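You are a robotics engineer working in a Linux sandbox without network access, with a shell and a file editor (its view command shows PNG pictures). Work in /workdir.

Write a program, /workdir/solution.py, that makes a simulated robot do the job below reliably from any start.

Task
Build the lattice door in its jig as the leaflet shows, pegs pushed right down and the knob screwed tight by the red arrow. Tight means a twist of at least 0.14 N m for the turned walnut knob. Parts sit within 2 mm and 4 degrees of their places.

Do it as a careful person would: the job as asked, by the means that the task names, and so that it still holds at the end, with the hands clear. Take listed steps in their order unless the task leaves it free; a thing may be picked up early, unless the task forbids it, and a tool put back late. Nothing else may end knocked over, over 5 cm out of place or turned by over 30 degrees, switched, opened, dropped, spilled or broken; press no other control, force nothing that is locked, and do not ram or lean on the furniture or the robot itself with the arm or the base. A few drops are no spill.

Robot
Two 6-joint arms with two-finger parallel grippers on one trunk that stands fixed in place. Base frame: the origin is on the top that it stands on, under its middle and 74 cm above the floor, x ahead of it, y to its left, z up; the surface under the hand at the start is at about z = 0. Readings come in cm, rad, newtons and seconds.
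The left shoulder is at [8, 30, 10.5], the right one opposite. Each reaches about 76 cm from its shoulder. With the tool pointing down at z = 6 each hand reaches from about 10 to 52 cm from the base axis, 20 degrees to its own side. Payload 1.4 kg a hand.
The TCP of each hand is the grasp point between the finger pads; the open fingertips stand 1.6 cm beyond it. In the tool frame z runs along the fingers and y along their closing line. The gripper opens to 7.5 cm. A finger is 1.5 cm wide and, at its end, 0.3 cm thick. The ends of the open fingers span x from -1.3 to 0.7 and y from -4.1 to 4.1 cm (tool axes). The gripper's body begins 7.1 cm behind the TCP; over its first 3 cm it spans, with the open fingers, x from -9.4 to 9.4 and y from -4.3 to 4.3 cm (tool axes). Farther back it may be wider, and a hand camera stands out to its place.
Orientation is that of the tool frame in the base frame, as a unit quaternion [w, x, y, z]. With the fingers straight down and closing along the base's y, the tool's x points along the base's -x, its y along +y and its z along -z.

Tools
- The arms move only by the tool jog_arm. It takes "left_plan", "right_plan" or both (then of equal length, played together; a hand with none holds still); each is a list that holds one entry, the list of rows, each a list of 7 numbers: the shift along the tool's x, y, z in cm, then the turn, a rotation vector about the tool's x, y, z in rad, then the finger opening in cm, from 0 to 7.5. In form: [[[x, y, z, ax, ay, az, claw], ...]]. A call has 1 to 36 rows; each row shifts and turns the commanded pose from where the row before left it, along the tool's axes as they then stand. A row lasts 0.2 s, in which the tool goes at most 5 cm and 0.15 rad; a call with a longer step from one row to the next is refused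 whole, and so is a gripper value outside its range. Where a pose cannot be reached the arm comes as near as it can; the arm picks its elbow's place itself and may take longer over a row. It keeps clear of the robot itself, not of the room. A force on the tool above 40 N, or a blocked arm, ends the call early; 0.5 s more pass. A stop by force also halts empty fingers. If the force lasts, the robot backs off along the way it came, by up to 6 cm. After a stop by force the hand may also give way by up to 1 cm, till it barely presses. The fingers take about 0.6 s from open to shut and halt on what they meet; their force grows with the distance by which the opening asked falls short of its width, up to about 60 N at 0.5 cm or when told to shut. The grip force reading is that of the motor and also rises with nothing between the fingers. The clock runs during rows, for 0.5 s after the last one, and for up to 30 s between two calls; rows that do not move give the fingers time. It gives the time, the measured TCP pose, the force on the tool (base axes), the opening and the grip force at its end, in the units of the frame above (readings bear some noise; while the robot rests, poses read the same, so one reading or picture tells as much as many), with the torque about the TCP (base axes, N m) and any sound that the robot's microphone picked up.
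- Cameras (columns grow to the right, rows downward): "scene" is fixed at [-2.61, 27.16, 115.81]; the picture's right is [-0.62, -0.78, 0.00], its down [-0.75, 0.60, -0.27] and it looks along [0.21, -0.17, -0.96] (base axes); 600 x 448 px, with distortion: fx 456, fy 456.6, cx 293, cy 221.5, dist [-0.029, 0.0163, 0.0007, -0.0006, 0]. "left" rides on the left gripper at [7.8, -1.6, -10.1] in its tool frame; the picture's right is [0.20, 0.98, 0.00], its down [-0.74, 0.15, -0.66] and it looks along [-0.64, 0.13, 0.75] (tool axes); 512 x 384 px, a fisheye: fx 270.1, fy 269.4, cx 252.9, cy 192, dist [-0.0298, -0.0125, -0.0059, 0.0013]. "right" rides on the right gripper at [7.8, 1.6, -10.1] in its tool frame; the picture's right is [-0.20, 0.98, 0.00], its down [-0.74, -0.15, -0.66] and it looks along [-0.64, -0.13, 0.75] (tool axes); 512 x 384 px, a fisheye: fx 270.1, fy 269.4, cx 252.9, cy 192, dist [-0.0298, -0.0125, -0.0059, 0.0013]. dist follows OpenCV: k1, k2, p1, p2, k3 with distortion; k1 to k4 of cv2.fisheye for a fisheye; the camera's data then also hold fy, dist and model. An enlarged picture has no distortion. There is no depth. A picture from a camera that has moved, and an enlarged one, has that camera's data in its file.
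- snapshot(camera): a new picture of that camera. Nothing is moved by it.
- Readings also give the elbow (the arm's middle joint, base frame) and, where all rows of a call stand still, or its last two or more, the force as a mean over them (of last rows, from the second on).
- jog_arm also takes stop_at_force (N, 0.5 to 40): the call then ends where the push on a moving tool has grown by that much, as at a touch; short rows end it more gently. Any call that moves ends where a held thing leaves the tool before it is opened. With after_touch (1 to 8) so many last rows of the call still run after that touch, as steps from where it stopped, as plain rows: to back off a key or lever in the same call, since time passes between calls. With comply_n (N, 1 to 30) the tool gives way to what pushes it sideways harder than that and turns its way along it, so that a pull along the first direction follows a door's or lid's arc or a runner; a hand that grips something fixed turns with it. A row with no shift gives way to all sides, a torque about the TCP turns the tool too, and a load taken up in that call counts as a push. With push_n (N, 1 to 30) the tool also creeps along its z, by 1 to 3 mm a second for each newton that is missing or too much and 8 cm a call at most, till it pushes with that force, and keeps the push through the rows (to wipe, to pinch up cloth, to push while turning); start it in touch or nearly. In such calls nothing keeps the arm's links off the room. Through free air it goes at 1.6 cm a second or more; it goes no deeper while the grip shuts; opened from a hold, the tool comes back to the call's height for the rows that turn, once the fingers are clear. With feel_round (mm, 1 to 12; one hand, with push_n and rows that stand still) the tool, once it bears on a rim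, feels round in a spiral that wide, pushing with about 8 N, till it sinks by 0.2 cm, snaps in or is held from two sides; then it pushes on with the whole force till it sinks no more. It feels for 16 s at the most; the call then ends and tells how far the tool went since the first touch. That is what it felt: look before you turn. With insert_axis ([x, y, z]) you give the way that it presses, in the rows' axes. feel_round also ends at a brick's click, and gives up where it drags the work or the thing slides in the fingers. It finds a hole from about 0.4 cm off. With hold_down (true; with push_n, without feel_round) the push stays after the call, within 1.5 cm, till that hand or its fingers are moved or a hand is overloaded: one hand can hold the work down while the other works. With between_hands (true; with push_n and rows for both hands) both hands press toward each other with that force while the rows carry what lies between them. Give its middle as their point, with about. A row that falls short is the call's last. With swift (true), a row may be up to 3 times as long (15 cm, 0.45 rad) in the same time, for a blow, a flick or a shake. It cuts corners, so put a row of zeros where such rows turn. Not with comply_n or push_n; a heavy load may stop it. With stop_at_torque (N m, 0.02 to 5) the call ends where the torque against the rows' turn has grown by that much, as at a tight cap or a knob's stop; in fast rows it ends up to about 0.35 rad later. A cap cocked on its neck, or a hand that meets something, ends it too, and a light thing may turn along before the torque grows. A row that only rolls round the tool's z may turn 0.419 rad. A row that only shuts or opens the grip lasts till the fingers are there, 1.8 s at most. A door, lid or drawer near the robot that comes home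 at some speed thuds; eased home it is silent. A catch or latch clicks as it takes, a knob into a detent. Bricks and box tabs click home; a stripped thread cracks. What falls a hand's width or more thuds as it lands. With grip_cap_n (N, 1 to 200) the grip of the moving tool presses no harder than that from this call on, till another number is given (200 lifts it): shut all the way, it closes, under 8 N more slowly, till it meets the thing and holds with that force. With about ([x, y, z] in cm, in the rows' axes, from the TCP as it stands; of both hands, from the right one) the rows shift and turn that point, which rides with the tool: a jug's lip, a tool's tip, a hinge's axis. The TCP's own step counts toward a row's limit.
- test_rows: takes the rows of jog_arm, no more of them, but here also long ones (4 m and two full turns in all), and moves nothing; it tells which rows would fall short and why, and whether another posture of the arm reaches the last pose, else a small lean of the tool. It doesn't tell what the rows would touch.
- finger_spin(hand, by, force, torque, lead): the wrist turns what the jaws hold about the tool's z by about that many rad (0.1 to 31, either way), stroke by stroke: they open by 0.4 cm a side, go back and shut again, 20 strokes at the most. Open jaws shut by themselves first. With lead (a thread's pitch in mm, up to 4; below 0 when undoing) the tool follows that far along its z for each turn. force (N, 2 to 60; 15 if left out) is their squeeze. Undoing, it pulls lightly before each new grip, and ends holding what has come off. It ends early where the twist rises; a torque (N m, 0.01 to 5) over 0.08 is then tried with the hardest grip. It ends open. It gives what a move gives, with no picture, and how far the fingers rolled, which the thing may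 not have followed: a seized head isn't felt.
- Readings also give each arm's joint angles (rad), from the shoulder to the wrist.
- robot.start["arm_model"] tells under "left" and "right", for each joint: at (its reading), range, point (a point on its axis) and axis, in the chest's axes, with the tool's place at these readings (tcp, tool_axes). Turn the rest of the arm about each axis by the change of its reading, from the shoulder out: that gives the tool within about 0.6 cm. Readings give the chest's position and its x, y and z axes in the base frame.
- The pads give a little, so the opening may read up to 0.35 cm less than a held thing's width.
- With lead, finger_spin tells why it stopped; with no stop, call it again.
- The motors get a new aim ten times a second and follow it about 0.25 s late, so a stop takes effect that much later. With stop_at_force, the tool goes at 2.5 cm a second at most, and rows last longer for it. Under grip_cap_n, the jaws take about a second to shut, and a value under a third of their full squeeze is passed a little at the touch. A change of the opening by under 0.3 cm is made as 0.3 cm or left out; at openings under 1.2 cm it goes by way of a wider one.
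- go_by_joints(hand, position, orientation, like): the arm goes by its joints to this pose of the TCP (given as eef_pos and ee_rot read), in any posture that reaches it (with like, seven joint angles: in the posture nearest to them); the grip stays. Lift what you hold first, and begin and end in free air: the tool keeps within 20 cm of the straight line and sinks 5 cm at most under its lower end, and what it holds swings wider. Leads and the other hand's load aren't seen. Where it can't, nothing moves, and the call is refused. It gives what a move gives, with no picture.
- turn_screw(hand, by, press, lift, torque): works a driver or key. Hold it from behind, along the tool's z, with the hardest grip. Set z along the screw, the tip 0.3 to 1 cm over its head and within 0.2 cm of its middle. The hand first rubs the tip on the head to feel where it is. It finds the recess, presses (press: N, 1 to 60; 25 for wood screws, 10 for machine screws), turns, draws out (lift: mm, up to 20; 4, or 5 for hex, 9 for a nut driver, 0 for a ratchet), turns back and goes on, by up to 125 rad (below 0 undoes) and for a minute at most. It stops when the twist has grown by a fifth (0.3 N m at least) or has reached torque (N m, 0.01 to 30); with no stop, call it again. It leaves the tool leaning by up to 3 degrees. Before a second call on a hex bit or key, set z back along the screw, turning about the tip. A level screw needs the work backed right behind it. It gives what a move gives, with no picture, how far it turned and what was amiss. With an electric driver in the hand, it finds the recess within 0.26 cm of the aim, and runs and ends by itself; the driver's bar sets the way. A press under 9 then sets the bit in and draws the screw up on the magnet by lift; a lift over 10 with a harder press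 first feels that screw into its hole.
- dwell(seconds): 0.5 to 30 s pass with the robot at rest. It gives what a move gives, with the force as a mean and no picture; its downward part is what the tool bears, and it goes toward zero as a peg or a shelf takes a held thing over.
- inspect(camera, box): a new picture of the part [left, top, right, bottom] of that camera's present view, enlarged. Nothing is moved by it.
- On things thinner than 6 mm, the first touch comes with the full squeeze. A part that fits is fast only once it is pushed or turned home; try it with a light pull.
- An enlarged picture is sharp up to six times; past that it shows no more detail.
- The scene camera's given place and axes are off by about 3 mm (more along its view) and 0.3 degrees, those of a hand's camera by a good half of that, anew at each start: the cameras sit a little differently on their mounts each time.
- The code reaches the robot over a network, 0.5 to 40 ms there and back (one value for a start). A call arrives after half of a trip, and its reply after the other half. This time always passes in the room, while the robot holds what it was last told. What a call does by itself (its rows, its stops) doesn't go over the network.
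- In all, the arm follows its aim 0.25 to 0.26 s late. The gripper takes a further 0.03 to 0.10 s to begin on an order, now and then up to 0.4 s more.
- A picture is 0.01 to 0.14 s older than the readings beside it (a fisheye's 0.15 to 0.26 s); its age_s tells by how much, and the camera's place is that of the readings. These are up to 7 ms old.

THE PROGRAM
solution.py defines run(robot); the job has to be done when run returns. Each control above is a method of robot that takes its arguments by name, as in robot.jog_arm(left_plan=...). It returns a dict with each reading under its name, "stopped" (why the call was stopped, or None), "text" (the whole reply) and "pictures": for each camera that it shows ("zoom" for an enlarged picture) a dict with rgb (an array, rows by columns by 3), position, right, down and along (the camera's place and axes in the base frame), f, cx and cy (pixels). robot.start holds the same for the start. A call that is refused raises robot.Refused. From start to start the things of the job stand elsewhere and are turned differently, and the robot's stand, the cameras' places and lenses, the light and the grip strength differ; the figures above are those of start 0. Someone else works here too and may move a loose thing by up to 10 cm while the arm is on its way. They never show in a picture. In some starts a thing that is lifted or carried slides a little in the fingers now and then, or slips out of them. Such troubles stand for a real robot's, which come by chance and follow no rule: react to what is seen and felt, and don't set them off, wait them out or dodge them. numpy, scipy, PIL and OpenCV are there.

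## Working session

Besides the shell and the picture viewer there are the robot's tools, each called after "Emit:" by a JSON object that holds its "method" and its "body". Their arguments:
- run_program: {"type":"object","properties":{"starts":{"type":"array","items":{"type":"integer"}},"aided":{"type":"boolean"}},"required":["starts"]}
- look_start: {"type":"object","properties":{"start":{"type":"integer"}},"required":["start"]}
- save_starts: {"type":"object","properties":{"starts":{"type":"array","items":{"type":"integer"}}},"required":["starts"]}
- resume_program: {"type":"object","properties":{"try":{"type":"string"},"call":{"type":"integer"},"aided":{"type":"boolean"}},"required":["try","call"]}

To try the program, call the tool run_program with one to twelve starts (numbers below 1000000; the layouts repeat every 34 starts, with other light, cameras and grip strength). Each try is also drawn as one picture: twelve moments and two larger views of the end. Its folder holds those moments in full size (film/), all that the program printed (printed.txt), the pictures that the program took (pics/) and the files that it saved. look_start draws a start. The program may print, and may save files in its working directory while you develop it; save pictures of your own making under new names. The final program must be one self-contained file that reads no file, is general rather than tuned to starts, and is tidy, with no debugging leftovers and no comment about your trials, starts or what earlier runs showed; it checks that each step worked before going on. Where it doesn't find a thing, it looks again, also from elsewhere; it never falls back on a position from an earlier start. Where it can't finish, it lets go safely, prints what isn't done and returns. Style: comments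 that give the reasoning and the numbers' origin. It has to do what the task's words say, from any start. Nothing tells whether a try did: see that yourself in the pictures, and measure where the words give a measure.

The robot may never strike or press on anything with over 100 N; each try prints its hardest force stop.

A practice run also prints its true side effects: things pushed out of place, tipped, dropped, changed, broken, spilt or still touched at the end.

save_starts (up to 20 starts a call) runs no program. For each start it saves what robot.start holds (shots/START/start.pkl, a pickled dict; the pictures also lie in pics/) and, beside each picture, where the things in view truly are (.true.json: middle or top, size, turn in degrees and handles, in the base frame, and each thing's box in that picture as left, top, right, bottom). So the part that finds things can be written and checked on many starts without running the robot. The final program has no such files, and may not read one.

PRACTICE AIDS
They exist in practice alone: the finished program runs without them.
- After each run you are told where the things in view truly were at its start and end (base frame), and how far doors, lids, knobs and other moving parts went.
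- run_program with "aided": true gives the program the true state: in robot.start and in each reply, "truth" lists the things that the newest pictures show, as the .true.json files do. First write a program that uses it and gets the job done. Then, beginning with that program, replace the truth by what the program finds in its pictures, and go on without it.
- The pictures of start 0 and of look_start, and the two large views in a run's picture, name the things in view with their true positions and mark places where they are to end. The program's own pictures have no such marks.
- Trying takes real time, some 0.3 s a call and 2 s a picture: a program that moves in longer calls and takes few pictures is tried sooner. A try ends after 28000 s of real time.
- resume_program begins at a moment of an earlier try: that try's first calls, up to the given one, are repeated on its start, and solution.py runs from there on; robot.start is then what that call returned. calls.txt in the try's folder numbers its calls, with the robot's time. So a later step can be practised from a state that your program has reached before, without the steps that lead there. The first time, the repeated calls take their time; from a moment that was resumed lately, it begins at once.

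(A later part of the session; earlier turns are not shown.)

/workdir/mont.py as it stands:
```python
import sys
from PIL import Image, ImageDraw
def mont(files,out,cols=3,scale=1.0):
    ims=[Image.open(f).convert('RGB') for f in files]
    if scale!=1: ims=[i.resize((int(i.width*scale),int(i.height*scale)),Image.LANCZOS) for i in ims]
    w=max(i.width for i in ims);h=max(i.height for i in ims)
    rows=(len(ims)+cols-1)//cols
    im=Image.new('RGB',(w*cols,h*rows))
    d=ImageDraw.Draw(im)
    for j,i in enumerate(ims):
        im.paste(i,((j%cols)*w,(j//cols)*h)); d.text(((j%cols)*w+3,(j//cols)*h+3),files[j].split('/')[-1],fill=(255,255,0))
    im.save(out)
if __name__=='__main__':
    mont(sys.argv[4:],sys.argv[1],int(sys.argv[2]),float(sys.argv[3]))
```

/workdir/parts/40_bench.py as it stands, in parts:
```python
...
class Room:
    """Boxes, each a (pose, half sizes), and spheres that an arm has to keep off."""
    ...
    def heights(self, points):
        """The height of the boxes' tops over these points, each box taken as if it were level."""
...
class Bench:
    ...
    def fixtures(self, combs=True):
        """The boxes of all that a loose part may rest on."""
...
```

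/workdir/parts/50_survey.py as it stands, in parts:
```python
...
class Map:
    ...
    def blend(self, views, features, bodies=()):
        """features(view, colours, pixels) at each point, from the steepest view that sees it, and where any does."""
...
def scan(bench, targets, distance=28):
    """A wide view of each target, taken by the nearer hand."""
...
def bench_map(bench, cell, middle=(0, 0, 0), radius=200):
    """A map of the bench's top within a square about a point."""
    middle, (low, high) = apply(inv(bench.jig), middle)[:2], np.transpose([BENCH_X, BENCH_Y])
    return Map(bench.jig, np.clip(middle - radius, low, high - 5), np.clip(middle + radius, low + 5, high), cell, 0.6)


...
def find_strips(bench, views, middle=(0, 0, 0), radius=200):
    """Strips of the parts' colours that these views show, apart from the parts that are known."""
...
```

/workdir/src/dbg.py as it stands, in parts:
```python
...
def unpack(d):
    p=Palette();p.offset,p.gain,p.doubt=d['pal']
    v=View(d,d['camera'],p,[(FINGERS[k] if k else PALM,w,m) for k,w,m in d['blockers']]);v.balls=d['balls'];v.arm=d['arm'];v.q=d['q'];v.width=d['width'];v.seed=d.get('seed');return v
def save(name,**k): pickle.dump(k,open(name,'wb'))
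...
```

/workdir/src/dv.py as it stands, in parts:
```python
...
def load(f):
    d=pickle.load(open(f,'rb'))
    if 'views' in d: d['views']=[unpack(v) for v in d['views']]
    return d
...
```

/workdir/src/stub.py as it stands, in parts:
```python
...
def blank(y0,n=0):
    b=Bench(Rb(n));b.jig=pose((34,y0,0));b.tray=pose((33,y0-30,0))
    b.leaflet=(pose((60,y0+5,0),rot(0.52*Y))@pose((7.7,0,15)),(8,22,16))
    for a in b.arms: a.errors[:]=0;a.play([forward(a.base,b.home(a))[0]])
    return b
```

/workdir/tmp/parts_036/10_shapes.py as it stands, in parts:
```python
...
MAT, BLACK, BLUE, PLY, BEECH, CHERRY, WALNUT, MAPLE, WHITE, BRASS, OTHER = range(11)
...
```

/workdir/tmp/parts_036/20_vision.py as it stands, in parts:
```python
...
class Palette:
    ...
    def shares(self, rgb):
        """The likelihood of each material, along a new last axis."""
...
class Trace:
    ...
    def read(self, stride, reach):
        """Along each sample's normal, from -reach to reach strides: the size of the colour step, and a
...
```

```bash
cd /workdir; awk '$1>=635 && $1<=1240' runs/037_start14/log.txt | grep -v "  hold\|align\|side\|width\|sight\|ends" | sed 's/  */ /g;s/\[ /[/g;s/ \]/]/g' | cut -c1-140 | head -150
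```

```text
 635 CARRY peg left cost 0.0 +z [18.763 0.387 1.4] None spare 2.0 
 640 grasp miss [0.068 -0.015 0.099 0.077 0.121 0.017] sag [-0.064 -0.027 -0.097] 0.0
 645 watched True
 645 attempt 0 [1 1 1] [0. 0. 0. 0. 0. 0.]
 653 above [-0.9 -2.6 19.2] far [-2.6 19.2] roll -16.9
 653 [-0. -2.6 14.2] far [-2.6 14.2] roll -17.5
 654 [-0.2 0.7 12.9] far [0.7 12.9] roll -17.2
 655 [-1.2 1.8 11.6] far [1.8 11.6] roll -0.2
 656 [-0.8 -0.2 7.] far [-0.2 7.] roll -0.4
 659 [-0.1 -0.8 3.2] far [-0.8 3.2] roll -0.3
 662 seen [-0.3 -0.3 3.8] far [-0.3 3.8] roll -0.5
 665 [-0.3 -0.2 3.5] far [-0.2 3.5] roll -0.4
 667 seen [-0. -0.2 3.6] far [-0.2 3.6] roll -0.3
 670 [-1.1 -0.2 3.8] far [-0.2 3.8] roll -0.4
 673 seen [-1.3 -0.2 3.5] far [-0.2 3.5] roll -0.5
 676 [0. 0.1 3.5] far [0.1 3.5] roll -0.3
 679 seen [-0.1 0. 3.5] far [0. 3.5] roll -0.4
 682 [-0.5 -0.5 3.9] far [-0.5 3.9] roll -0.4
 685 seen [-0.3 -0.1 4.] far [-0.1 4.] roll -0.4
 688 [-0.3 -0.2 3.9] far [-0.2 3.9] roll -0.2
 691 seen [-0.2 -0.2 3.8] far [-0.2 3.8] roll -0.2
 694 [-0.4 0.3 3.9] far [0.3 3.9] roll -0.2
 697 seen [-0.7 -0.1 3.6] far [-0.1 3.6] roll -0.3
 700 [-0.3 -0.6 3.8] far [-0.6 3.8] roll -0.4
 701 [-1. 0. 28.9] far [0. 28.9] roll -0.3
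 701 attempt 1 [-1 1 1] [-0.108 -0.031 -0.055 -0.366 -0.055 0.202]
 707 above [0.4 -3.3 19.] far [-3.3 19.] roll -17.2
 708 [0.3 -2.3 14.6] far [-2.3 14.6] roll -17.2
 708 [0.2 0.9 12.9] far [0.9 12.9] roll -17.1
 710 [1.3 1.5 10.7] far [1.5 10.7] roll -0.1
 710 [1. -0.5 5.2] far [-0.5 5.2] roll -0.1
 713 [-0.2 -0.3 3.1] far [-0.3 3.1] roll -0.2
 716 seen [-0.1 -0.1 3.6] far [-0.1 3.6] roll -0.2
 718 [0. -0.2 3.6] far [-0.2 3.6] roll -0.2
 722 seen [0.1 -0.1 3.5] far [-0.1 3.5] roll -0.2
 725 [0.1 -0.7 3.6] far [-0.7 3.6] roll -0.1
 728 seen [0.1 -0.6 3.2] far [-0.6 3.2] roll -0.2
 731 [0.9 -0.2 3.4] far [-0.2 3.4] roll -0.1
 734 seen [1.4 -0.1 3.2] far [-0.1 3.2] roll -0.3
 737 [-0. -0.3 3.5] far [-0.3 3.5] roll -0.2
 741 seen [0.2 -0.6 3.] far [-0.6 3.] roll -0.2
 744 [1.5 -0.6 3.3] far [-0.6 3.3] roll -0.1
 747 seen [1.5 -0.1 3.3] far [-0.1 3.3] roll -0.2
 750 [1.6 0. 3.5] far [0. 3.5] roll 0.0
 753 seen [1.5 0.3 3.3] far [0.3 3.3] roll -0.1
 756 [1.5 0.3 3.4] far [0.3 3.4] roll 0.1
 758 [1.3 0. 29.1] far [0. 29.1] roll 0.1
 758 attempt 2 [1 1 1] [-0.104 -0.028 -0.079 -0.227 -0.018 -0.086]
 765 above [-1.2 -3.9 18.8] far [-3.9 18.8] roll -17.4
 766 [-0.1 -2.7 14.9] far [-2.7 14.9] roll -17.4
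 767 [-1.1 1.5 13.] far [1.5 13.] roll -17.0
 769 [-1.6 2. 10.9] far [2. 10.9] roll 0.2
 770 [-1.3 0.6 5.6] far [0.6 5.6] roll -0.2
 774 [-0. -0.6 3.8] far [-0.6 3.8] roll -0.4
 777 seen [0.3 -0.9 3.5] far [-0.9 3.5] roll -0.6
 781 [-1.2 -0.8 3.5] far [-0.8 3.5] roll -0.3
 785 seen [-1.5 -0.1 4.] far [-0.1 4.] roll -0.4
 789 [0.5 -0.5 4.1] far [-0.5 4.1] roll -0.5
 794 seen [0. -0.8 3.6] far [-0.8 3.6] roll -0.5
 798 [0.3 -0.5 3.6] far [-0.5 3.6] roll -0.4
 802 seen [-0.1 -0.3 3.9] far [-0.3 3.9] roll -0.4
 806 [0.1 0.1 4.1] far [0.1 4.1] roll -0.2
 812 seen [-0.2 -0.1 4.2] far [-0.1 4.2] roll -0.2
 816 [-0. -0.2 4.2] far [-0.2 4.2] roll -0.3
 820 seen [-0.1 -0.3 4.2] far [-0.3 4.2] roll -0.4
 824 [-0. -0.2 4.6] far [-0.2 4.6] roll -0.2
 829 [0.1 -0.2 4.4] far [-0.2 4.4] roll -0.4
 831 [-0.2 -0.4 28.3] far [-0.4 28.3] roll -0.3
 831 attempt 3 [-1 1 1] [-0.004 0.112 -0.092 -0.045 -0.04 0.032]
 839 above [-0.2 -2.5 19.8] far [-2.5 19.8] roll -17.4
 840 [0.3 -3.1 14.5] far [-3.1 14.5] roll -17.3
 841 [0.9 1.4 12.7] far [1.4 12.7] roll -16.7
 844 [1.7 2.1 11.4] far [2.1 11.4] roll 0.2
 846 [1.1 -0.8 6.2] far [-0.8 6.2] roll 0.1
 849 [0.4 -0.2 3.7] far [-0.2 3.7] roll -0.0
 853 seen [0.7 -0.4 4.2] far [-0.4 4.2] roll 0.1
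 857 [0.2 -0. 4.1] far [-0. 4.1] roll -0.1
 862 seen [0.8 -0.2 4.1] far [-0.2 4.1] roll -0.2
 866 [0.5 -0.3 4.6] far [-0.3 4.6] roll -0.1
 870 [1.8 -0.7 4.8] far [-0.7 4.8] roll -0.0
 874 [0.7 -0.4 4.6] far [-0.4 4.6] roll -0.0
 878 [2. -0.4 4.4] far [-0.4 4.4] roll 0.1
 882 seen [2.2 -0.2 4.2] far [-0.2 4.2] roll -0.1
 887 [0.6 -0.4 4.4] far [-0.4 4.4] roll -0.0
 890 seen [0.9 -0.2 4.2] far [-0.2 4.2] roll -0.1
 894 [2.4 0.2 3.7] far [0.2 3.7] roll -0.0
 896 [1.5 -0.1 28.4] far [-0.1 28.4] roll -0.1
 896 attempt 4 [1 1 1] [-0.033 0.03 -0.077 -0.15 0.164 0.133]
 905 above [-1. -3.5 18.2] far [-3.5 18.2] roll -17.4
 906 [0.2 -2.5 14.4] far [-2.5 14.4] roll -17.4
 907 [-0.4 0.8 13.2] far [0.8 13.2] roll -16.8
 909 [-1.9 2.1 11.6] far [2.1 11.6] roll 0.1
 911 [-1.4 0.6 6.9] far [0.6 6.9] roll 0.0
 914 [-0.7 -0.6 3.7] far [-0.6 3.7] roll -0.5
 918 seen [-0.4 -1. 3.1] far [-1. 3.1] roll -0.6
 922 [-0.4 -0. 3.1] far [-0. 3.1] roll -0.4
 925 seen [-0.5 -0.3 3.8] far [-0.3 3.8] roll -0.4
 930 [-0.5 -0.2 3.8] far [-0.2 3.8] roll -0.4
 933 seen [-0.5 -0.3 3.9] far [-0.3 3.9] roll -0.5
 937 [-0.9 -0.6 4.] far [-0.6 4.] roll -0.5
 940 seen [-0.8 -0.4 4.1] far [-0.4 4.1] roll -0.5
 944 [-0.6 -0.5 4.1] far [-0.5 4.1] roll -0.4
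 948 seen [-0.7 -0.3 4.] far [-0.3 4.] roll -0.3
 952 [-1. -0.1 4.1] far [-0.1 4.1] roll -0.4
 955 seen [-0.7 -0.3 4.1] far [-0.3 4.1] roll -0.5
 960 [-0.8 -0.6 4.2] far [-0.6 4.2] roll -0.2
 964 seen [-0.6 -0.5 4.2] far [-0.5 4.2] roll -0.3
 968 [-0.8 -0.2 4.4] far [-0.2 4.4] roll -0.1
 969 [-1. -0.3 29.3] far [-0.3 29.3] roll -0.2
 969 attempt 5 [-1 1 1] [0.016 0.151 -0.091 0.002 -0.115 -0.1]
 979 above [-0.2 -2.3 20.4] far [-2.3 20.4] roll -17.0
 980 [0.1 -2.5 14.9] far [-2.5 14.9] roll -17.2
 981 [0.3 0.8 12.9] far [0.8 12.9] roll -17.0
 983 [0.8 1.6 11.2] far [1.6 11.2] roll -0.1
 984 [0.2 -0.6 5.8] far [-0.6 5.8] roll -0.2
 988 [0.2 -0.1 3.8] far [-0.1 3.8] roll -0.2
 992 seen [0.5 -0.2 4.1] far [-0.2 4.1] roll -0.3
 995 [0.1 -0.2 4.6] far [-0.2 4.6] roll -0.2
 999 [1.5 -0.4 4.4] far [-0.4 4.4] roll -0.2
1002 seen [1.7 0. 4.3] far [0. 4.3] roll -0.3
1006 [0.2 -0.7 4.5] far [-0.7 4.5] roll -0.2
1010 [1.3 -0.1 4.4] far [-0.1 4.4] roll -0.2
1014 seen [1.6 -0.1 4.2] far [-0.1 4.2] roll -0.3
1018 [-0.1 -0.2 4.3] far [-0.2 4.3] roll -0.2
1022 seen [0.2 -0. 4.3] far [-0. 4.3] roll -0.2
1026 [1.6 -0.2 4.2] far [-0.2 4.2] roll 0.0
1031 seen [1.6 -0. 4.2] far [-0. 4.2] roll -0.1
1034 [1.1 0.1 4.6] far [0.1 4.6] roll -0.3
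1036 [0.7 0.1 27.6] far [0.1 27.6] roll -0.3
1036 TROUBLE the peg does not go in
1047 set down [-0.249 -0.171 0.594 -0.149 0.239 0.112]
1055 id [27.906 23.436 1.952] []
1061 id [38.038 35.918 0.6] []
1061 [0, 0, 0, 2, 3, 4, 2, 1] kno+z(28,-24,2.1) peg+z(49,-29,1.4) peg+z(49,-26,1.4) sho+z(58,-18,0.6) bra+z(44,-11,1.5) bra+z(38,-15,1.5) sh
1062 CARRY peg right cost 1.6 +z [48.96 -28.893 1.4] [18.668 0.256 1.4] spare 2.0 
1069 grasp miss [0.094 0.048 0.167 -0.07 -0.09 0.199] sag [0.021 -0.092 0.305] 0.0
1076 set down [0.058 0.095 0.155 0.003 0.057 0.015]
1081 CARRY peg left cost 0.1 +z [18.727 0.351 1.4] None spare 2.0 
1087 grasp miss [-0.003 -0.068 0.03 0.28 0.15 -0.035] sag [0.161 0.167 -0.289] 0.0
1094 watched True
1094 attempt 0 [1 1 1] [0. 0. 0. 0. 0. 0.]
1102 above [0.2 -3.7 19.7] far [-3.7 19.7] roll -17.2
1103 [-0.2 -1.8 13.4] far [-1.8 13.4] roll -17.0
1104 [0.9 6.8 10.5] far [6.8 10.5] roll -15.6
1106 [-1.1 5.3 11.] far [5.3 11.] roll 0.8
1107 [0.8 -0. 8.] far [-0. 8.] roll 0.0
1110 [-0.7 -0.5 1.8] far [-0.5 1.8] roll -0.2
1116 seen [-0.6 -0.6 2.3] far [-0.6 2.3] roll 0.1
1120 [1.9 -0.1 0.5] far [-0.1 0.5] roll -0.6
1123 seen [-0.3 -0.5 0.4] far [-0.5 0.4] roll -0.9
```

```bash
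cd /workdir; awk '$1>=586 && $1<=668' runs/037_start14/log.txt | sed 's/  */ /g;s/\[ /[/g;s/ \]/]/g;s/ sd .*//' | cut -c1-140 | tail -62; ls runs/037_start14/*.jpg | sed 's/.*\///' | tr '\n' ' ' | cut -c1-3000
```

```text
 596 watched False
 596 attempt 0 [1 1 1] [0. 0. 0. 0. 0. 0.]
 599 align 0.58 671 [0.086 -0.01 -0.133] [0.008 0.005 0.012 0.042 0.059 0.027]
 599 hold 0.66 19 [-0.004 0.011 -0.004 0.083 0.027 -0.004]
 602 align 0.65 864 [-0.017 -0.07 -0.069] [0.008 0.004 0.011 0.031 0.038 0.022]
 602 hold 0.61 19 [-0. 0.008 -0.007 0.059 0.047 0.]
 602 above [-0.1 -2.4 20.9] far [-2.4 20.9] roll -17.3
 603 [0.6 -3. 15.8] far [-3. 15.8] roll -17.4
 604 [0.3 1.4 12.4] far [1.4 12.4] roll -16.9
 606 [0.1 3.5 9.4] far [3.5 9.4] roll 0.7
 607 [1.4 0.8 1.6] far [0.8 1.6] roll 0.5
 608 align 0.48 515 [0.02 -0.023 -0.14] [0.011 0.005 0.016 0.066 0.09 0.042]
 608 hold 0.68 5 [0.002 0.003 0.001 0.029 -0.002 -0.001]
 608 seen [1.2 0.3 0.4] far [0.3 0.4] roll 0.3
 609 [0.6 0.6 -0.1] far [0.6 -0.1] roll 0.0
 617 refit rail 0.50 384 [-0.565 -0.405 -0.325] [0.047 0.028]
 617 refit rail 0.62 443 [-0.689 -0.757 -0.033] [0.061 0.025]
 617 review 0.65 45 1 [[-1.0, 0.8, 0.6], [-1.0, 0.8, 0.6]]
 617 refit peg 0.70 25 [-0.426 0.15 0.] [0.124 0.093]
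 620 CARRY peg right cost 1.5 +z [42.139 -33.158 1.4] [18.668 0.256 1.4] spare 2.0 
 621 sight 0.53 58 [0.039 0.051 -0.025 0.258 -0.071 -7.743] arm [0.007 -0.003 0.016]
 621 ends [0.52 0.64] [186 188]
 622 sight 0.48 58 [0.024 -0.004 -0.033 0.191 -0.014 -1.203] arm [-0.002 -0.023 0.027]
 622 ends [0.48 0.54] [211 213]
 623 grasp miss [0.02 0.046 0.076 -0.265 -0.062 -0.045] sag [-0.002 -0.174 -0.035] 0.0
 623 width 0.67 0.8 53.9
 625 hold 0.43 16 [-0.011 -0.004 -0.002 0.273 -0.037 0.011]
 627 hold 0.53 16 [-0.019 -0.012 -0.018 -0.103 -0.028 0.011]
 629 set down [0.094 0.131 0.149 0.431 -0.123 -0.093]
 635 CARRY peg left cost 0.0 +z [18.763 0.387 1.4] None spare 2.0 
 637 sight 0.47 58 [-0.002 -0.305 0.06 -0.175 0.372 18.995] arm [0.004 0.017 -0.078]
 637 ends [0.46 0.49] [188 189]
 638 sight 0.47 58 [-0.002 0.033 0.034 0.003 0.154 0.108] arm [-0.006 -0.017 -0.04]
 638 ends [0.42 0.56] [212 214]
 640 grasp miss [0.068 -0.015 0.099 0.077 0.121 0.017] sag [-0.064 -0.027 -0.097] 0.0
 641 width 0.67 0.8 53.9
 642 hold 0.50 11 [-0.072 0.036 -0.086 0.213 0.349 -0.006]
 645 watched True
 645 attempt 0 [1 1 1] [0. 0. 0. 0. 0. 0.]
 647 align 0.62 525 [0.034 -0.02 0.085] [0.007 0.008 0.013 0.064 0.062 0.034]
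 649 side 0.67 805 [0.01 -0.027 0.022] eye [-0.185 -0.832 0.523]
 649 hold 0.89 23 [-0.012 0.001 -0.124 -0.002 -0.999 0.]
 649 hold 0.63 35 [0.006 -0.022 -0.031 0.765 0.057 0.03]
 652 align 0.65 688 [0.079 -0.086 -0.027] [0.008 0.005 0.013 0.044 0.05 0.027]
 652 hold 0.50 11 [-0.022 -0.002 -0.003 -0.396 -0.001 0.001]
 653 above [-0.9 -2.6 19.2] far [-2.6 19.2] roll -16.9
 653 [-0. -2.6 14.2] far [-2.6 14.2] roll -17.5
 654 [-0.2 0.7 12.9] far [0.7 12.9] roll -17.2
 655 [-1.2 1.8 11.6] far [1.8 11.6] roll -0.2
 656 [-0.8 -0.2 7.] far [-0.2 7.] roll -0.4
 659 [-0.1 -0.8 3.2] far [-0.8 3.2] roll -0.3
 661 align 0.43 456 [-0.046 0.048 0.069] [0.01 0.006 0.017 0.103 0.088 0.057]
 662 side 0.58 843 [-0.101 -0.013 0.006] eye [-0.169 -0.789 0.591]
 662 hold 0.00 0 [-0. 0. 0. -0. -0. 0.]
 662 hold 0.00 0 [-0. 0. 0. -0. -0. 0.]
 662 seen [-0.3 -0.3 3.8] far [-0.3 3.8] roll -0.5
 665 [-0.3 -0.2 3.5] far [-0.2 3.5] roll -0.4
 666 align 0.42 441 [0.025 -0.022 0.022] [0.009 0.006 0.016 0.089 0.081 0.05]
 667 side 0.57 843 [-0.01 -0.004 -0.01] eye [-0.173 -0.785 0.594]
 667 hold 0.00 0 [-0. 0. 0. -0. -0. -0.]
 667 hold 0.00 0 [-0. 0. 0. -0. -0. -0.]
 667 seen [-0. -0.2 3.6] far [-0.2 3.6] roll -0.3
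d0001_id.jpg d0002_id.jpg d0003_id.jpg d0004_id.jpg d0005_id.jpg d0006_id.jpg d0007_id.jpg d0008_id.jpg d0009_id.jpg d0010_id.jpg d0011_id.jpg d0012_id.jpg d0013_id.jpg d0014_id.jpg d0015_id.jpg d0016_id.jpg d0017_id.jpg d0018_id.jpg d0019_sight.jpg d0020_sight.jpg d0021_hold.jpg d0022_hold.jpg d0023_hold.jpg d0024_hold.jpg d0025_hold.jpg d0026_hold.jpg d0027_hold.jpg d0028_hold.jpg d0029_hold.jpg d0030_hold.jpg d0031_hold.jpg d0032_hold.jpg d0033_review.jpg d0034_sight.jpg d0035_sight.jpg d0036_hold.jpg d0037_hold.jpg d0038_id.jpg d0039_sight.jpg d0040_sight.jpg d0041_hold.jpg d0042_hold.jpg d0043_hold.jpg d0044_hold.jpg d0045_hold.jpg d0046_hold.jpg d0047_hold.jpg d0048_hold.jpg d0049_hold.jpg d0050_hold.jpg d0051_hold.jpg d0052_hold.jpg d0053_review.jpg d0054_sight.jpg d0055_sight.jpg d0056_hold.jpg d0057_hold.jpg d0058_hold.jpg d0059_hold.jpg d0060_hold.jpg d0061_hold.jpg d0062_hold.jpg d0063_hold.jpg d0064_hold.jpg d0065_hold.jpg d0066_hold.jpg d0067_hold.jpg d0068_review.jpg d0069_sight.jpg d0070_sight.jpg d0071_hold.jpg d0072_hold.jpg d0073_hold.jpg d0074_hold.jpg d0075_hold.jpg d0076_hold.jpg d0077_hold.jpg d0078_hold.jpg d0079_hold.jpg d0080_hold.jpg d0081_hold.jpg d0082_hold.jpg d0083_hold.jpg d0084_hold.jpg d0085_hold.jpg d0086_hold.jpg d0087_review.jpg d0088_sight.jpg d0089_sight.jpg d0090_hold.jpg d0091_hold.jpg d0092_hold.jpg d0093_hold.jpg d0094_hold.jpg d0095_review.jpg d0096_sight.jpg d0097_sight.jpg d0098_hold.jpg d0099_hold.jpg d0100_sight.jpg d0101_sight.jpg d0102_hold.jpg d0103_hold.jpg d0104_hold.jpg d0105_hold.jpg d0106_hold.jpg d0107_hold.jpg d0108_hold.jpg d0109_hold.jpg d0110_hold.jpg d0111_hold.jpg d0112_hold.jpg d0113_hold.jpg d0114_hold.jpg d0115_hold.jpg d0116_hold.jpg d0117_hold.jpg d0118_hold.jpg d0119_hold.jpg d0120_hold.jpg d0121_hold.jpg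 d0122_hold.jpg d0123_hold.jpg d0124_hold.jpg d0125_hold.jpg d0126_hold.jpg d0127_hold.jpg d0128_hold.jpg d0129_hold.jpg d0130_hold.jpg d0131_hold.jpg d0132_hold.jpg d0133_hold.jpg d0134_hold.jpg d0135_hold.jpg d0136_hold.jpg d0137_hold.jpg d0138_hold.jpg d0139_hold.jpg d0140_hold.jpg d0141_hold.jpg d0142_hold.jpg d0143_hold.jpg d0144_hold.jpg d0145_hold.jpg d0146_hold.jpg d0147_hold.jpg d0148_hold.jpg d0149_hold.jpg d0150_hold.jpg d0151_hold.jpg d0152_hold.jpg d0153_hold.jpg d0154_hold.jpg d0155_hold.jpg d0156_hold.jpg d0157_hold.jpg d0158_hold.jpg d0159_hold.jpg d0160_hold.jpg d0161_hold.jpg d0162_hold.jpg d0163_hold.jpg d0164_hold.jpg d0165_hold.jpg d0166_hold.jpg d0167_hold.jpg d0168_hold.jpg d0169_hold.jpg d0170_hold.jpg d0171_hold.jpg d0172_hold.jpg d0173_hold.jpg d0174_hold.jpg d0175_hold.jpg d0176_hold.jpg d0177_hold.jpg d0178_hold.jpg d0179_hold.jpg d0180_hold.jpg d0181_hold.jpg d0182_hold.jpg d0183_hold.jpg d0184_hold.jpg d0185_hold.jpg d0186_hold.jpg d0187_hold.jpg d0188_hold.jpg d0189_hold.jpg d0190_hold.jpg d0191_hold.jpg d0192_hold.jpg d0193_hold.jpg d0194_hold.jpg d0195_hold.jpg d0196_hold.jpg d0197_hold.jpg d0198_hold.jpg d0199_hold.jpg d0200_hold.jpg d0201_hold.j
```

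View /workdir/runs/037_start14/film.png

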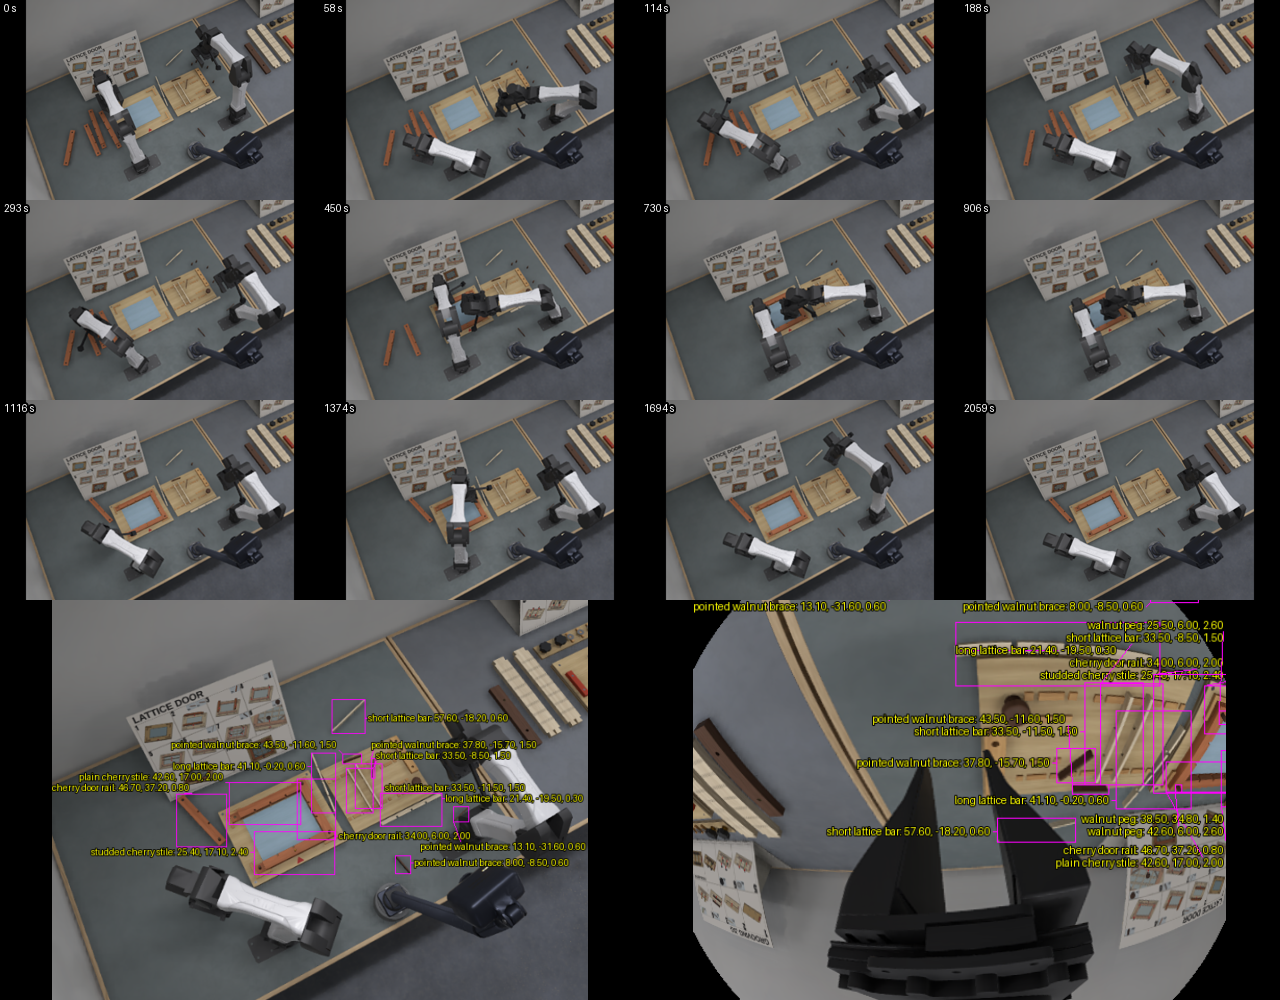

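```bash
cd /workdir; ls runs/037_start14/*.jpg | sed 's/.*\///' | sed -n 88,118p | tr '\n' ' '; R=runs/037_start14; python3 mont.py tmp/m.png 4 0.7 $R/d0100_sight.jpg $R/d0101_sight.jpg $R/d0102_hold.jpg $R/d0103_hold.jpg $R/d0104_hold.jpg $R/d0105_hold.jpg $R/d0106_hold.jpg $R/d0107_hold.jpg $R/d0108_hold.jpg $R/d0109_hold.jpg $R/d0110_hold.jpg $R/d0111_hold.jpg
```

```text
d0088_sight.jpg d0089_sight.jpg d0090_hold.jpg d0091_hold.jpg d0092_hold.jpg d0093_hold.jpg d0094_hold.jpg d0095_review.jpg d0096_sight.jpg d0097_sight.jpg d0098_hold.jpg d0099_hold.jpg d0100_sight.jpg d0101_sight.jpg d0102_hold.jpg d0103_hold.jpg d0104_hold.jpg d0105_hold.jpg d0106_hold.jpg d0107_hold.jpg d0108_hold.jpg d0109_hold.jpg d0110_hold.jpg d0111_hold.jpg d0112_hold.jpg d0113_hold.jpg d0114_hold.jpg d0115_hold.jpg d0116_hold.jpg d0117_hold.jpg d0118_hold.jpg 
```

View /workdir/tmp/m.png

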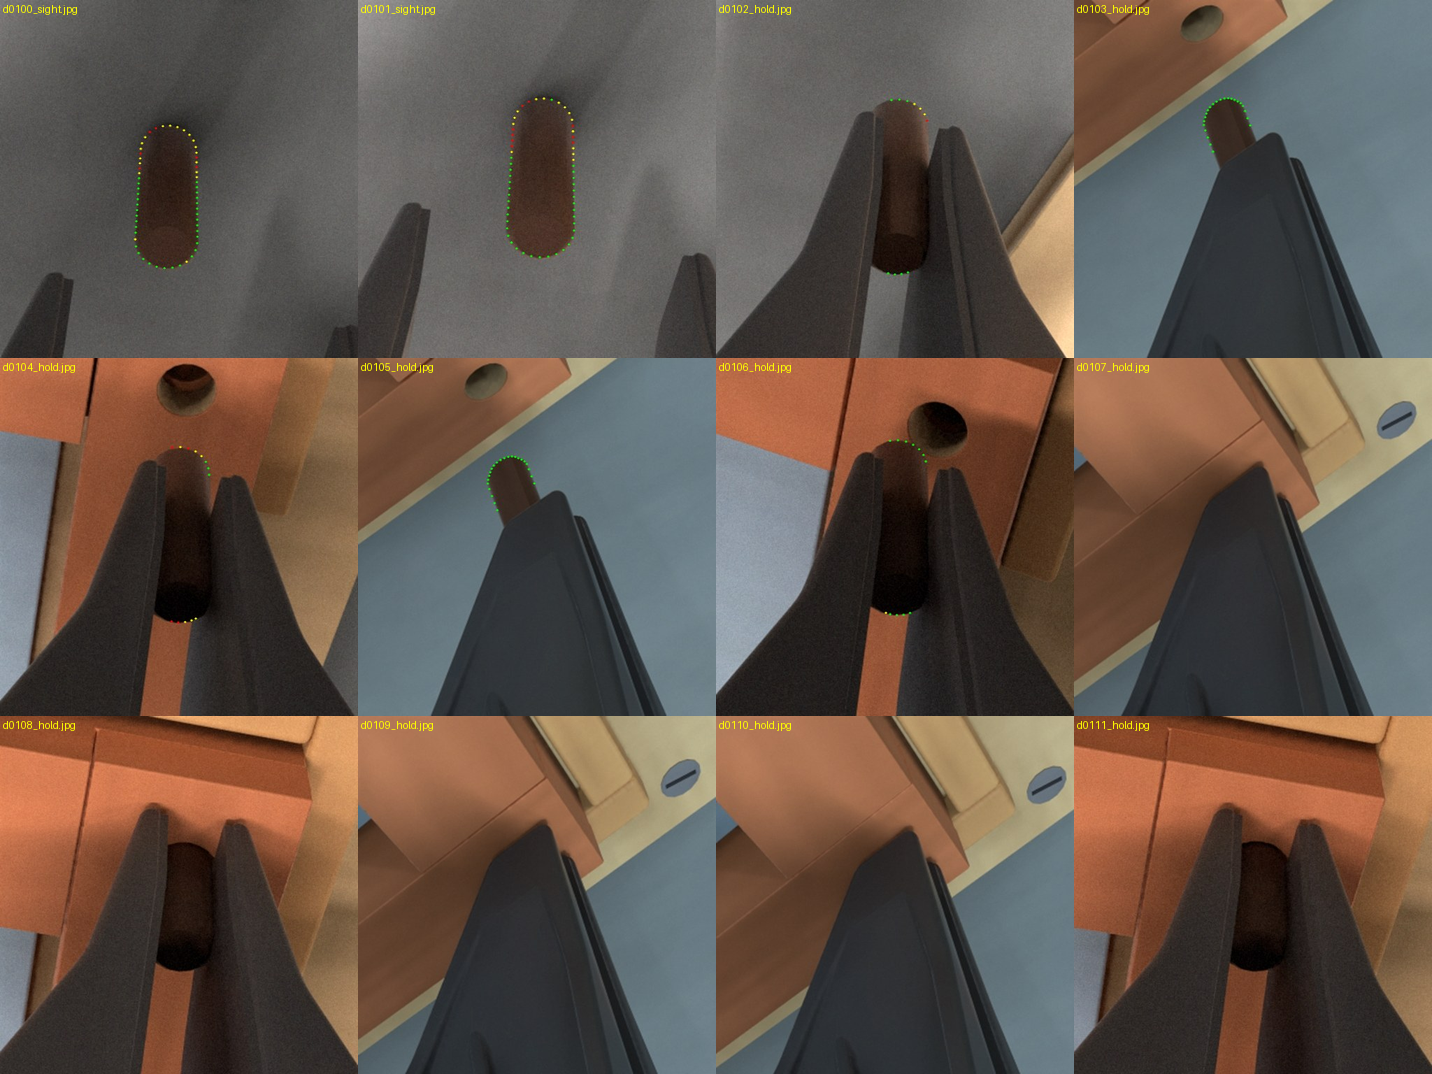

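```bash
cd /workdir; grep -n "^ *[0-9]* \[\| id \|TROUBLE\|tray\|round" runs/037_start30/log.txt | sed 's/  */ /g;s/\[ /[/g;s/ \]/]/g' | cut -c1-330 | awk -F'[ :]+' '($2<430 || ($2>1000 && $2<1140))' | grep -v "peg\|brace" | head -60; grep "^ *[0-9]* \[" runs/037_start30/log.txt | head -8 | cut -c1-500
```

```text
16: 76 tray [0.47, 0.24] [-0.667 -31.618 0.065 -0.084 0.495 0.304]
20: 116 id [24.495 -21.463 1.5] [('knob', '+z', 695, (359, 366, 0.3, np.float64(0.1))), ('knob', '+z', 691, (351, 372, 0.3, np.float64(0.1))), ('knob', '+z', 690, (349, 373, 0.3, np.float64(0.1))), ('knob', '+z', 679, (342, 370, 0.3, np.float64(0.1))), ('knob', '+z', 673, (360, 342, 0.3, np.float64(0.1)))]
25: 160 id [57.815 -27.047 0.6] [('short', '+z', 1430, (795, 688, 0.1, np.float64(0.8))), ('short', '-z', 1370, (734, 687, 0.1, np.float64(0.7))), ('short', '-z', 1172, (628, 627, 0.3, np.float64(0.2))), ('short', '+z', 1044, (641, 793, 0.7, np.float64(0.4))), ('long ', '+z', 607, (268, 405, 0.4, np.float64(0.0)))]
26: 160 round short bar [973 921 921 973]
29: 183 id [33.784 -0.792 1.5] [('long ', '+z', 915, (333, 589, 0.1, np.float64(0.2))), ('long ', '+z', 899, (579, 328, 0.1, np.float64(0.2))), ('long ', '-z', 853, (564, 302, 0.2, np.float64(0.2))), ('long ', '-z', 571, (281, 349, 0.4, np.float64(0.3))), ('long ', '-y', 373, (223, 160, 0.1, np.float64(0.7)))]
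30: 183 round long bar [669 592 592 669]
31: 190 id [34.247 -9.811 1.5] [('short', '+z', 907, (543, 438, 0.3, np.float64(0.2))), ('short', '-z', 842, (529, 382, 0.3, np.float64(0.2))), ('short', '+z', 710, (448, 269, 0.1, np.float64(0.2))), ('short', '-z', 659, (392, 283, 0.2, np.float64(0.2)))]
32: 191 round short bar [568 481 481 568]
33: 203 id [12.572 -11.178 0.6] [('short', '+z', 1653, (860, 850, 0.2, np.float64(0.2))), ('short', '+z', 1650, (847, 856, 0.2, np.float64(0.2))), ('short', '-z', 1495, (760, 784, 0.2, np.float64(0.2))), ('short', '-z', 1477, (771, 765, 0.2, np.float64(0.2))), ('long ', '-z', 708, (413, 320, 0.2, np.float64(0.2)))]
34: 203 round short bar [1224 1063 1063 1224]
35: 211 id [25.308 3.542 0.855] [('short', '-z', 241, (174, 150, 0.7, np.float64(0.2)))]
36: 211 round short bar [357 300 300 357]
37: 217 id [21.675 30.695 0.6] []
38: 227 id [32.864 42.217 0.6] [('studd', '+z', 2086, (1015, 1088, 0.1, np.float64(0.1))), ('studd', '+z', 2065, (1087, 996, 0.1, np.float64(0.1))), ('plain', '+z', 2045, (1065, 997, 0.1, np.float64(0.1))), ('plain', '+z', 2031, (990, 1059, 0.1, np.float64(0.1))), ('studd', '+z', 1877, (895, 996, 0.1, np.float64(0.1)))]
39: 227 round studded stile [1403 736 766 1215]
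40: 244 id [33.794 51.908 0.6] [('plain', '+z', 2023, (1112, 1049, 0.3, np.float64(0.2))), ('plain', '+z', 2020, (1051, 1111, 0.3, np.float64(0.2))), ('studd', '+z', 2011, (1107, 1041, 0.3, np.float64(0.2))), ('studd', '+z', 2002, (1038, 1105, 0.3, np.float64(0.2))), ('plain', '+z', 1892, (1037, 981, 0.3, np.float64(0.2)))]
41: 244 round plain stile [1431 774 807 1285]
42: 276 id [20.609 70.265 0.6] [('rail', '+z', 1971, (876, 1113, 0.1, np.float64(0.5))), ('rail', '+z', 1971, (1106, 893, 0.1, np.float64(0.5))), ('rail', '+z', 1967, (1104, 891, 0.1, np.float64(0.5))), ('rail', '+z', 1964, (1105, 888, 0.1, np.float64(0.5))), ('rail', '+z', 1954, (866, 1108, 0.1, np.float64(0.5)))]
43: 277 round rail [1325 486 516 1184]
44: 305 id [50.345 21.682 0.6] [('rail', '+z', 1943, (1042, 955, 0.2, np.float64(0.1))), ('rail', '+z', 1943, (957, 1042, 0.2, np.float64(0.1))), ('rail', '+z', 1809, (877, 985, 0.2, np.float64(0.1))), ('rail', '+z', 1795, (981, 864, 0.2, np.float64(0.1))), ('rail', '+y', 469, (376, 419, 0.9, np.float64(0.7)))]
45: 305 round rail [1381 608 646 1236]
47: 349 id [27.49 -23.405 1.062] []
48: 353 id [23.193 -8.986 1.251] []
49: 360 id [42.23 2.36 1.5] []
50: 364 id [47.099 15.043 1.215] []
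51: 368 id [21.91 21.698 0.981] []
53: 412 id [23.479 -17.181 1.05] [('short', '+y', 259, (283, -1, 0.3, np.float64(0.8))), ('short', '+y', 245, (267, -1, 0.2, np.float64(0.9)))]
54: 417 id [23.134 -5.985 1.187] []
55: 423 id [42.33 2.362 1.5] []
56: 428 id [22.004 20.698 1.286] []
409:1045 id [28.248 6.728 0.6] []
410:1051 id [42.327 2.602 1.5] []
411:1056 id [21.728 32.595 0.804] []
412:1056 [0, 0, 0, 0, 4, 4, 0, 1] bra+z(23,-30,0.6) bra+z(17,-32,0.6) kno+z(24,-21,2.1) sho+z(58,-27,0.6) bra+z(63,-9,0.6) bra+z(52,-2,0.6) sho+z(34,-10,1.5) sho+z(13,-11,0.6) sho-z(32,2,1.5)
413:1056 TROUBLE no long bar was to be had
414:1101 id [27.69 -23.401 1.045] []
415:1106 id [23.218 -11.186 1.155] []
416:1115 id [29.107 3.623 1.043] []
417:1121 id [42.33 2.362 1.5] []
418:1125 id [46.954 23.147 1.206] []
419:1131 id [22.01 21.599 1.383] []
420:1131 [0, 0, 0, 0, 4, 4, 0, 1] bra+z(23,-30,0.6) bra+z(17,-32,0.6) kno+z(24,-21,2.1) sho+z(58,-27,0.6) bra+z(63,-9,0.6) bra+z(52,-2,0.6) sho+z(34,-10,1.5) sho+z(13,-11,0.6) sho-z(32,2,1.5)
421:1131 TROUBLE no long bar was to be had
 305 [1, 1, 2, 1, 4, 4, 4, 1] bra+z(23,-30,0.6) bra+z(17,-32,0.6) kno+z(24,-21,2.1) peg-x(30,-22,1.3) peg+z(37,-22,2.3) peg+z(35,-30,1.4) peg+z(50,-26,1.4) sho+z(58,-27,0.6) bra+z(63,-9,0.6) bra+z(52,-2,0.6) lon+z(34,-1,1.5) sho+z(34,-10,1.5) sho+z(13,-11,0.6) sho-z(32,2,1.5) stu+z(33,42,0.8) pla+z(34,52,0.8) rai+z(21,70,0.8) rai+z(50,22,0.8)
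 368 [1, 1, 2, 1, 4, 4, 4, 1] bra+z(23,-30,0.6) bra+z(17,-32,0.6) kno+z(24,-21,2.1) peg-x(30,-22,1.3) peg+z(37,-22,2.3) peg+z(35,-30,1.4) peg+z(50,-26,1.4) sho+z(58,-27,0.6) bra+z(63,-9,0.6) bra+z(52,-2,0.6) lon+z(34,-1,1.5) sho+z(34,-10,1.5) sho+z(13,-11,0.6) sho-z(32,2,1.5) stu+z(33,42,0.8) pla+z(34,52,0.8) rai+z(21,70,0.8) rai+z(50,22,0.8)
 428 [1, 1, 2, 1, 4, 4, 4, 1] bra+z(23,-30,0.6) bra+z(17,-32,0.6) kno+z(24,-21,2.1) peg-x(30,-22,1.3) peg+z(37,-22,2.3) peg+z(35,-30,1.4) peg+z(50,-26,1.4) sho+z(58,-27,0.6) bra+z(63,-9,0.6) bra+z(52,-2,0.6) lon+z(34,-1,1.5) sho+z(34,-10,1.5) sho+z(13,-11,0.6) sho-z(32,2,1.5) stu+z(33,42,0.8) pla+z(34,52,0.8) rai+z(21,70,0.8) rai+z(50,22,0.8)
 872 [0, 0, 0, 1, 4, 4, 1, 1] bra+z(23,-30,0.6) bra+z(17,-32,0.6) kno+z(24,-21,2.1) sho+z(58,-27,0.6) bra+z(63,-9,0.6) bra+z(52,-2,0.6) lon+z(34,-1,1.5) sho+z(34,-10,1.5) sho+z(13,-11,0.6) sho-z(32,2,1.5) peg+z(10,-1,1.4)
1056 [0, 0, 0, 0, 4, 4, 0, 1] bra+z(23,-30,0.6) bra+z(17,-32,0.6) kno+z(24,-21,2.1) sho+z(58,-27,0.6) bra+z(63,-9,0.6) bra+z(52,-2,0.6) sho+z(34,-10,1.5) sho+z(13,-11,0.6) sho-z(32,2,1.5)
1131 [0, 0, 0, 0, 4, 4, 0, 1] bra+z(23,-30,0.6) bra+z(17,-32,0.6) kno+z(24,-21,2.1) sho+z(58,-27,0.6) bra+z(63,-9,0.6) bra+z(52,-2,0.6) sho+z(34,-10,1.5) sho+z(13,-11,0.6) sho-z(32,2,1.5)
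1188 [0, 0, 0, 0, 4, 4, 0, 1] bra+z(23,-30,0.6) bra+z(17,-32,0.6) kno+z(24,-21,2.1) sho+z(58,-27,0.6) bra+z(63,-9,0.6) bra+z(52,-2,0.6) sho+z(34,-10,1.5) sho+z(13,-11,0.6) sho-z(32,2,1.5)
1241 [0, 0, 0, 0, 4, 4, 0, 1] bra+z(23,-30,0.6) bra+z(17,-32,0.6) kno+z(24,-21,2.1) sho+z(58,-27,0.6) bra+z(63,-9,0.6) bra+z(52,-2,0.6) sho+z(34,-10,1.5) sho+z(13,-11,0.6) sho-z(32,2,1.5)
```

```bash
cd /workdir; cat src/stub.py; ls src; ls runs/037_start30 | grep -v jpg
```

```text
import sys,pickle,time,json,glob
sys.path.insert(0,'/workdir')
import solution as S
from solution import *
S.log=lambda *a:None
class Rb:
    Refused=KeyError
    def test_rows(s,**k): return dict(text='every row is in reach')
    def __init__(s,n): s.start=pickle.load(open(f'/workdir/shots/{n}/start.pkl','rb'))
def play(self,aims=(),opening=None,rest=1,**k):
    if opening is not None: self.opening=opening
    self.width=self.opening if not self.load else self.width
    aims=list(aims)
    if aims: self.aim=aims[-1];self.note(self.aim)
Arm.play=play
def blank(y0,n=0):
    b=Bench(Rb(n));b.jig=pose((34,y0,0));b.tray=pose((33,y0-30,0))
    b.leaflet=(pose((60,y0+5,0),rot(0.52*Y))@pose((7.7,0,15)),(8,22,16))
    for a in b.arms: a.errors[:]=0;a.play([forward(a.base,b.home(a))[0]])
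    return b
c1.py
c10.py
c11.py
c12.py
c2.py
c3.py
c4.py
c5.py
c6.py
c7.py
c8.py
c9.py
dbg.py
dv.py
e1.py
e10.py
e11.py
e12.py
e13.py
e14.py
e15.py
e2.py
e3.py
e4.py
e5.py
e6.py
e7.py
e8.py
e9.py
ed.py
kin0.py
l1.py
names.py
plot.py
stub.py
t1.py
t10.py
t11.py
t12.py
t13.py
t14.py
t15.py
t16.py
t17.py
t18.py
t19.py
t2.py
t20.py
t21.py
t22.py
t23.py
t24.py
t25.py
t26.py
t27.py
t3.py
t4.py
t5.py
t6.py
t7.py
t8.py
t9.py
xlib.py
xv.py
calls.txt
cp_1320.pkl
cp_379.pkl
cp_676.pkl
cp_732.pkl
cp_855.pkl
film
film.png
log.txt
pics
printed.txt
scan.pkl
solution.py
```

```bash
cd /workdir; cat > src/m1.py <<'EOF'
exec(open('/workdir/src/stub.py').read())
run=sys.argv[1];d=pickle.load(open('/workdir/runs/%s/scan.pkl'%run,'rb'))
V=[unpack(v) for v in d['views']];b=blank(d['jig'][1,3]);b.jig,b.tray,b.leaflet=d['jig'],d['tray'],d['leaflet']
scanv=[V[k] for k in d['scan']]
print(len(V),d['scan'][0],d['scan'][-1])
# first survey: first run of wide views without seed after calibration
first=[i for i,v in enumerate(V) if v.seed][0]
k=first
while k>0 and not V[k-1].seed and first-k<18: k-=1
scanv=V[k:first];print(k,first)
c=bench_map(b,0.1,b.tray[:3,3],20);c.points[:,2]+=Room(b.fixtures(combs=False)).heights(c.points)
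rgb,_=c.blend(scanv,lambda v,rgb,_:rgb);sh,_=c.blend(scanv,lambda v,rgb,_:v.palette.shares(rgb)[:,[CHERRY,MAPLE,WALNUT]])
Image.fromarray(np.hstack([np.clip(rgb*1.2,0,255)[::-1,::-1],sh[::-1,::-1]*255]).astype(np.uint8)).resize((1600,800)).save('/workdir/tmp/m.png')
for s in find_strips(b,scanv): print(s.material,s.middle,round(math.degrees(s.yaw)),round(s.length,1))
EOF
python3 src/m1.py 037_start30
```

```text
118 94 109
13 31
5 [20.621 70.271  0.6  ] 112 20.2
5 [32.864 42.217  0.6  ] 177 25.1
5 [33.794 51.908  0.6  ] 159 24.8
5 [50.345 21.682  0.6  ] 97 20.5
7 [ 12.572 -11.178   0.6  ] 60 15.9
7 [22.161  9.899  1.218] 92 6.8
7 [21.675 30.695  0.6  ] 92 12.0
7 [34.091 -0.794  1.5  ] 0 21.0
7 [34.033  2.18   1.5  ] 0 21.0
7 [34.247 -9.811  1.5  ] 0 15.8
7 [ 57.815 -27.047   0.6  ] 70 15.4
6 [ 17.237 -32.274   0.6  ] 30 5.8
6 [ 23.53  -30.038   0.6  ] 111 6.0
6 [ 23.758 -20.428   1.128] 22 3.4
6 [ 23.427 -19.103   0.921] 114 0.8
6 [ 24.495 -21.463   1.5  ] 22 2.0
6 [ 30.364 -21.931   1.5  ] 0 2.8
6 [ 35.511 -29.966   0.6  ] 51 0.9
6 [ 36.86  -21.827   2.52 ] 44 0.9
6 [ 50.427 -25.451   0.6  ] 117 1.1
6 [52.295 -2.585  0.6  ] 170 5.9
6 [63.045 -8.98   0.6  ] 32 6.2
```

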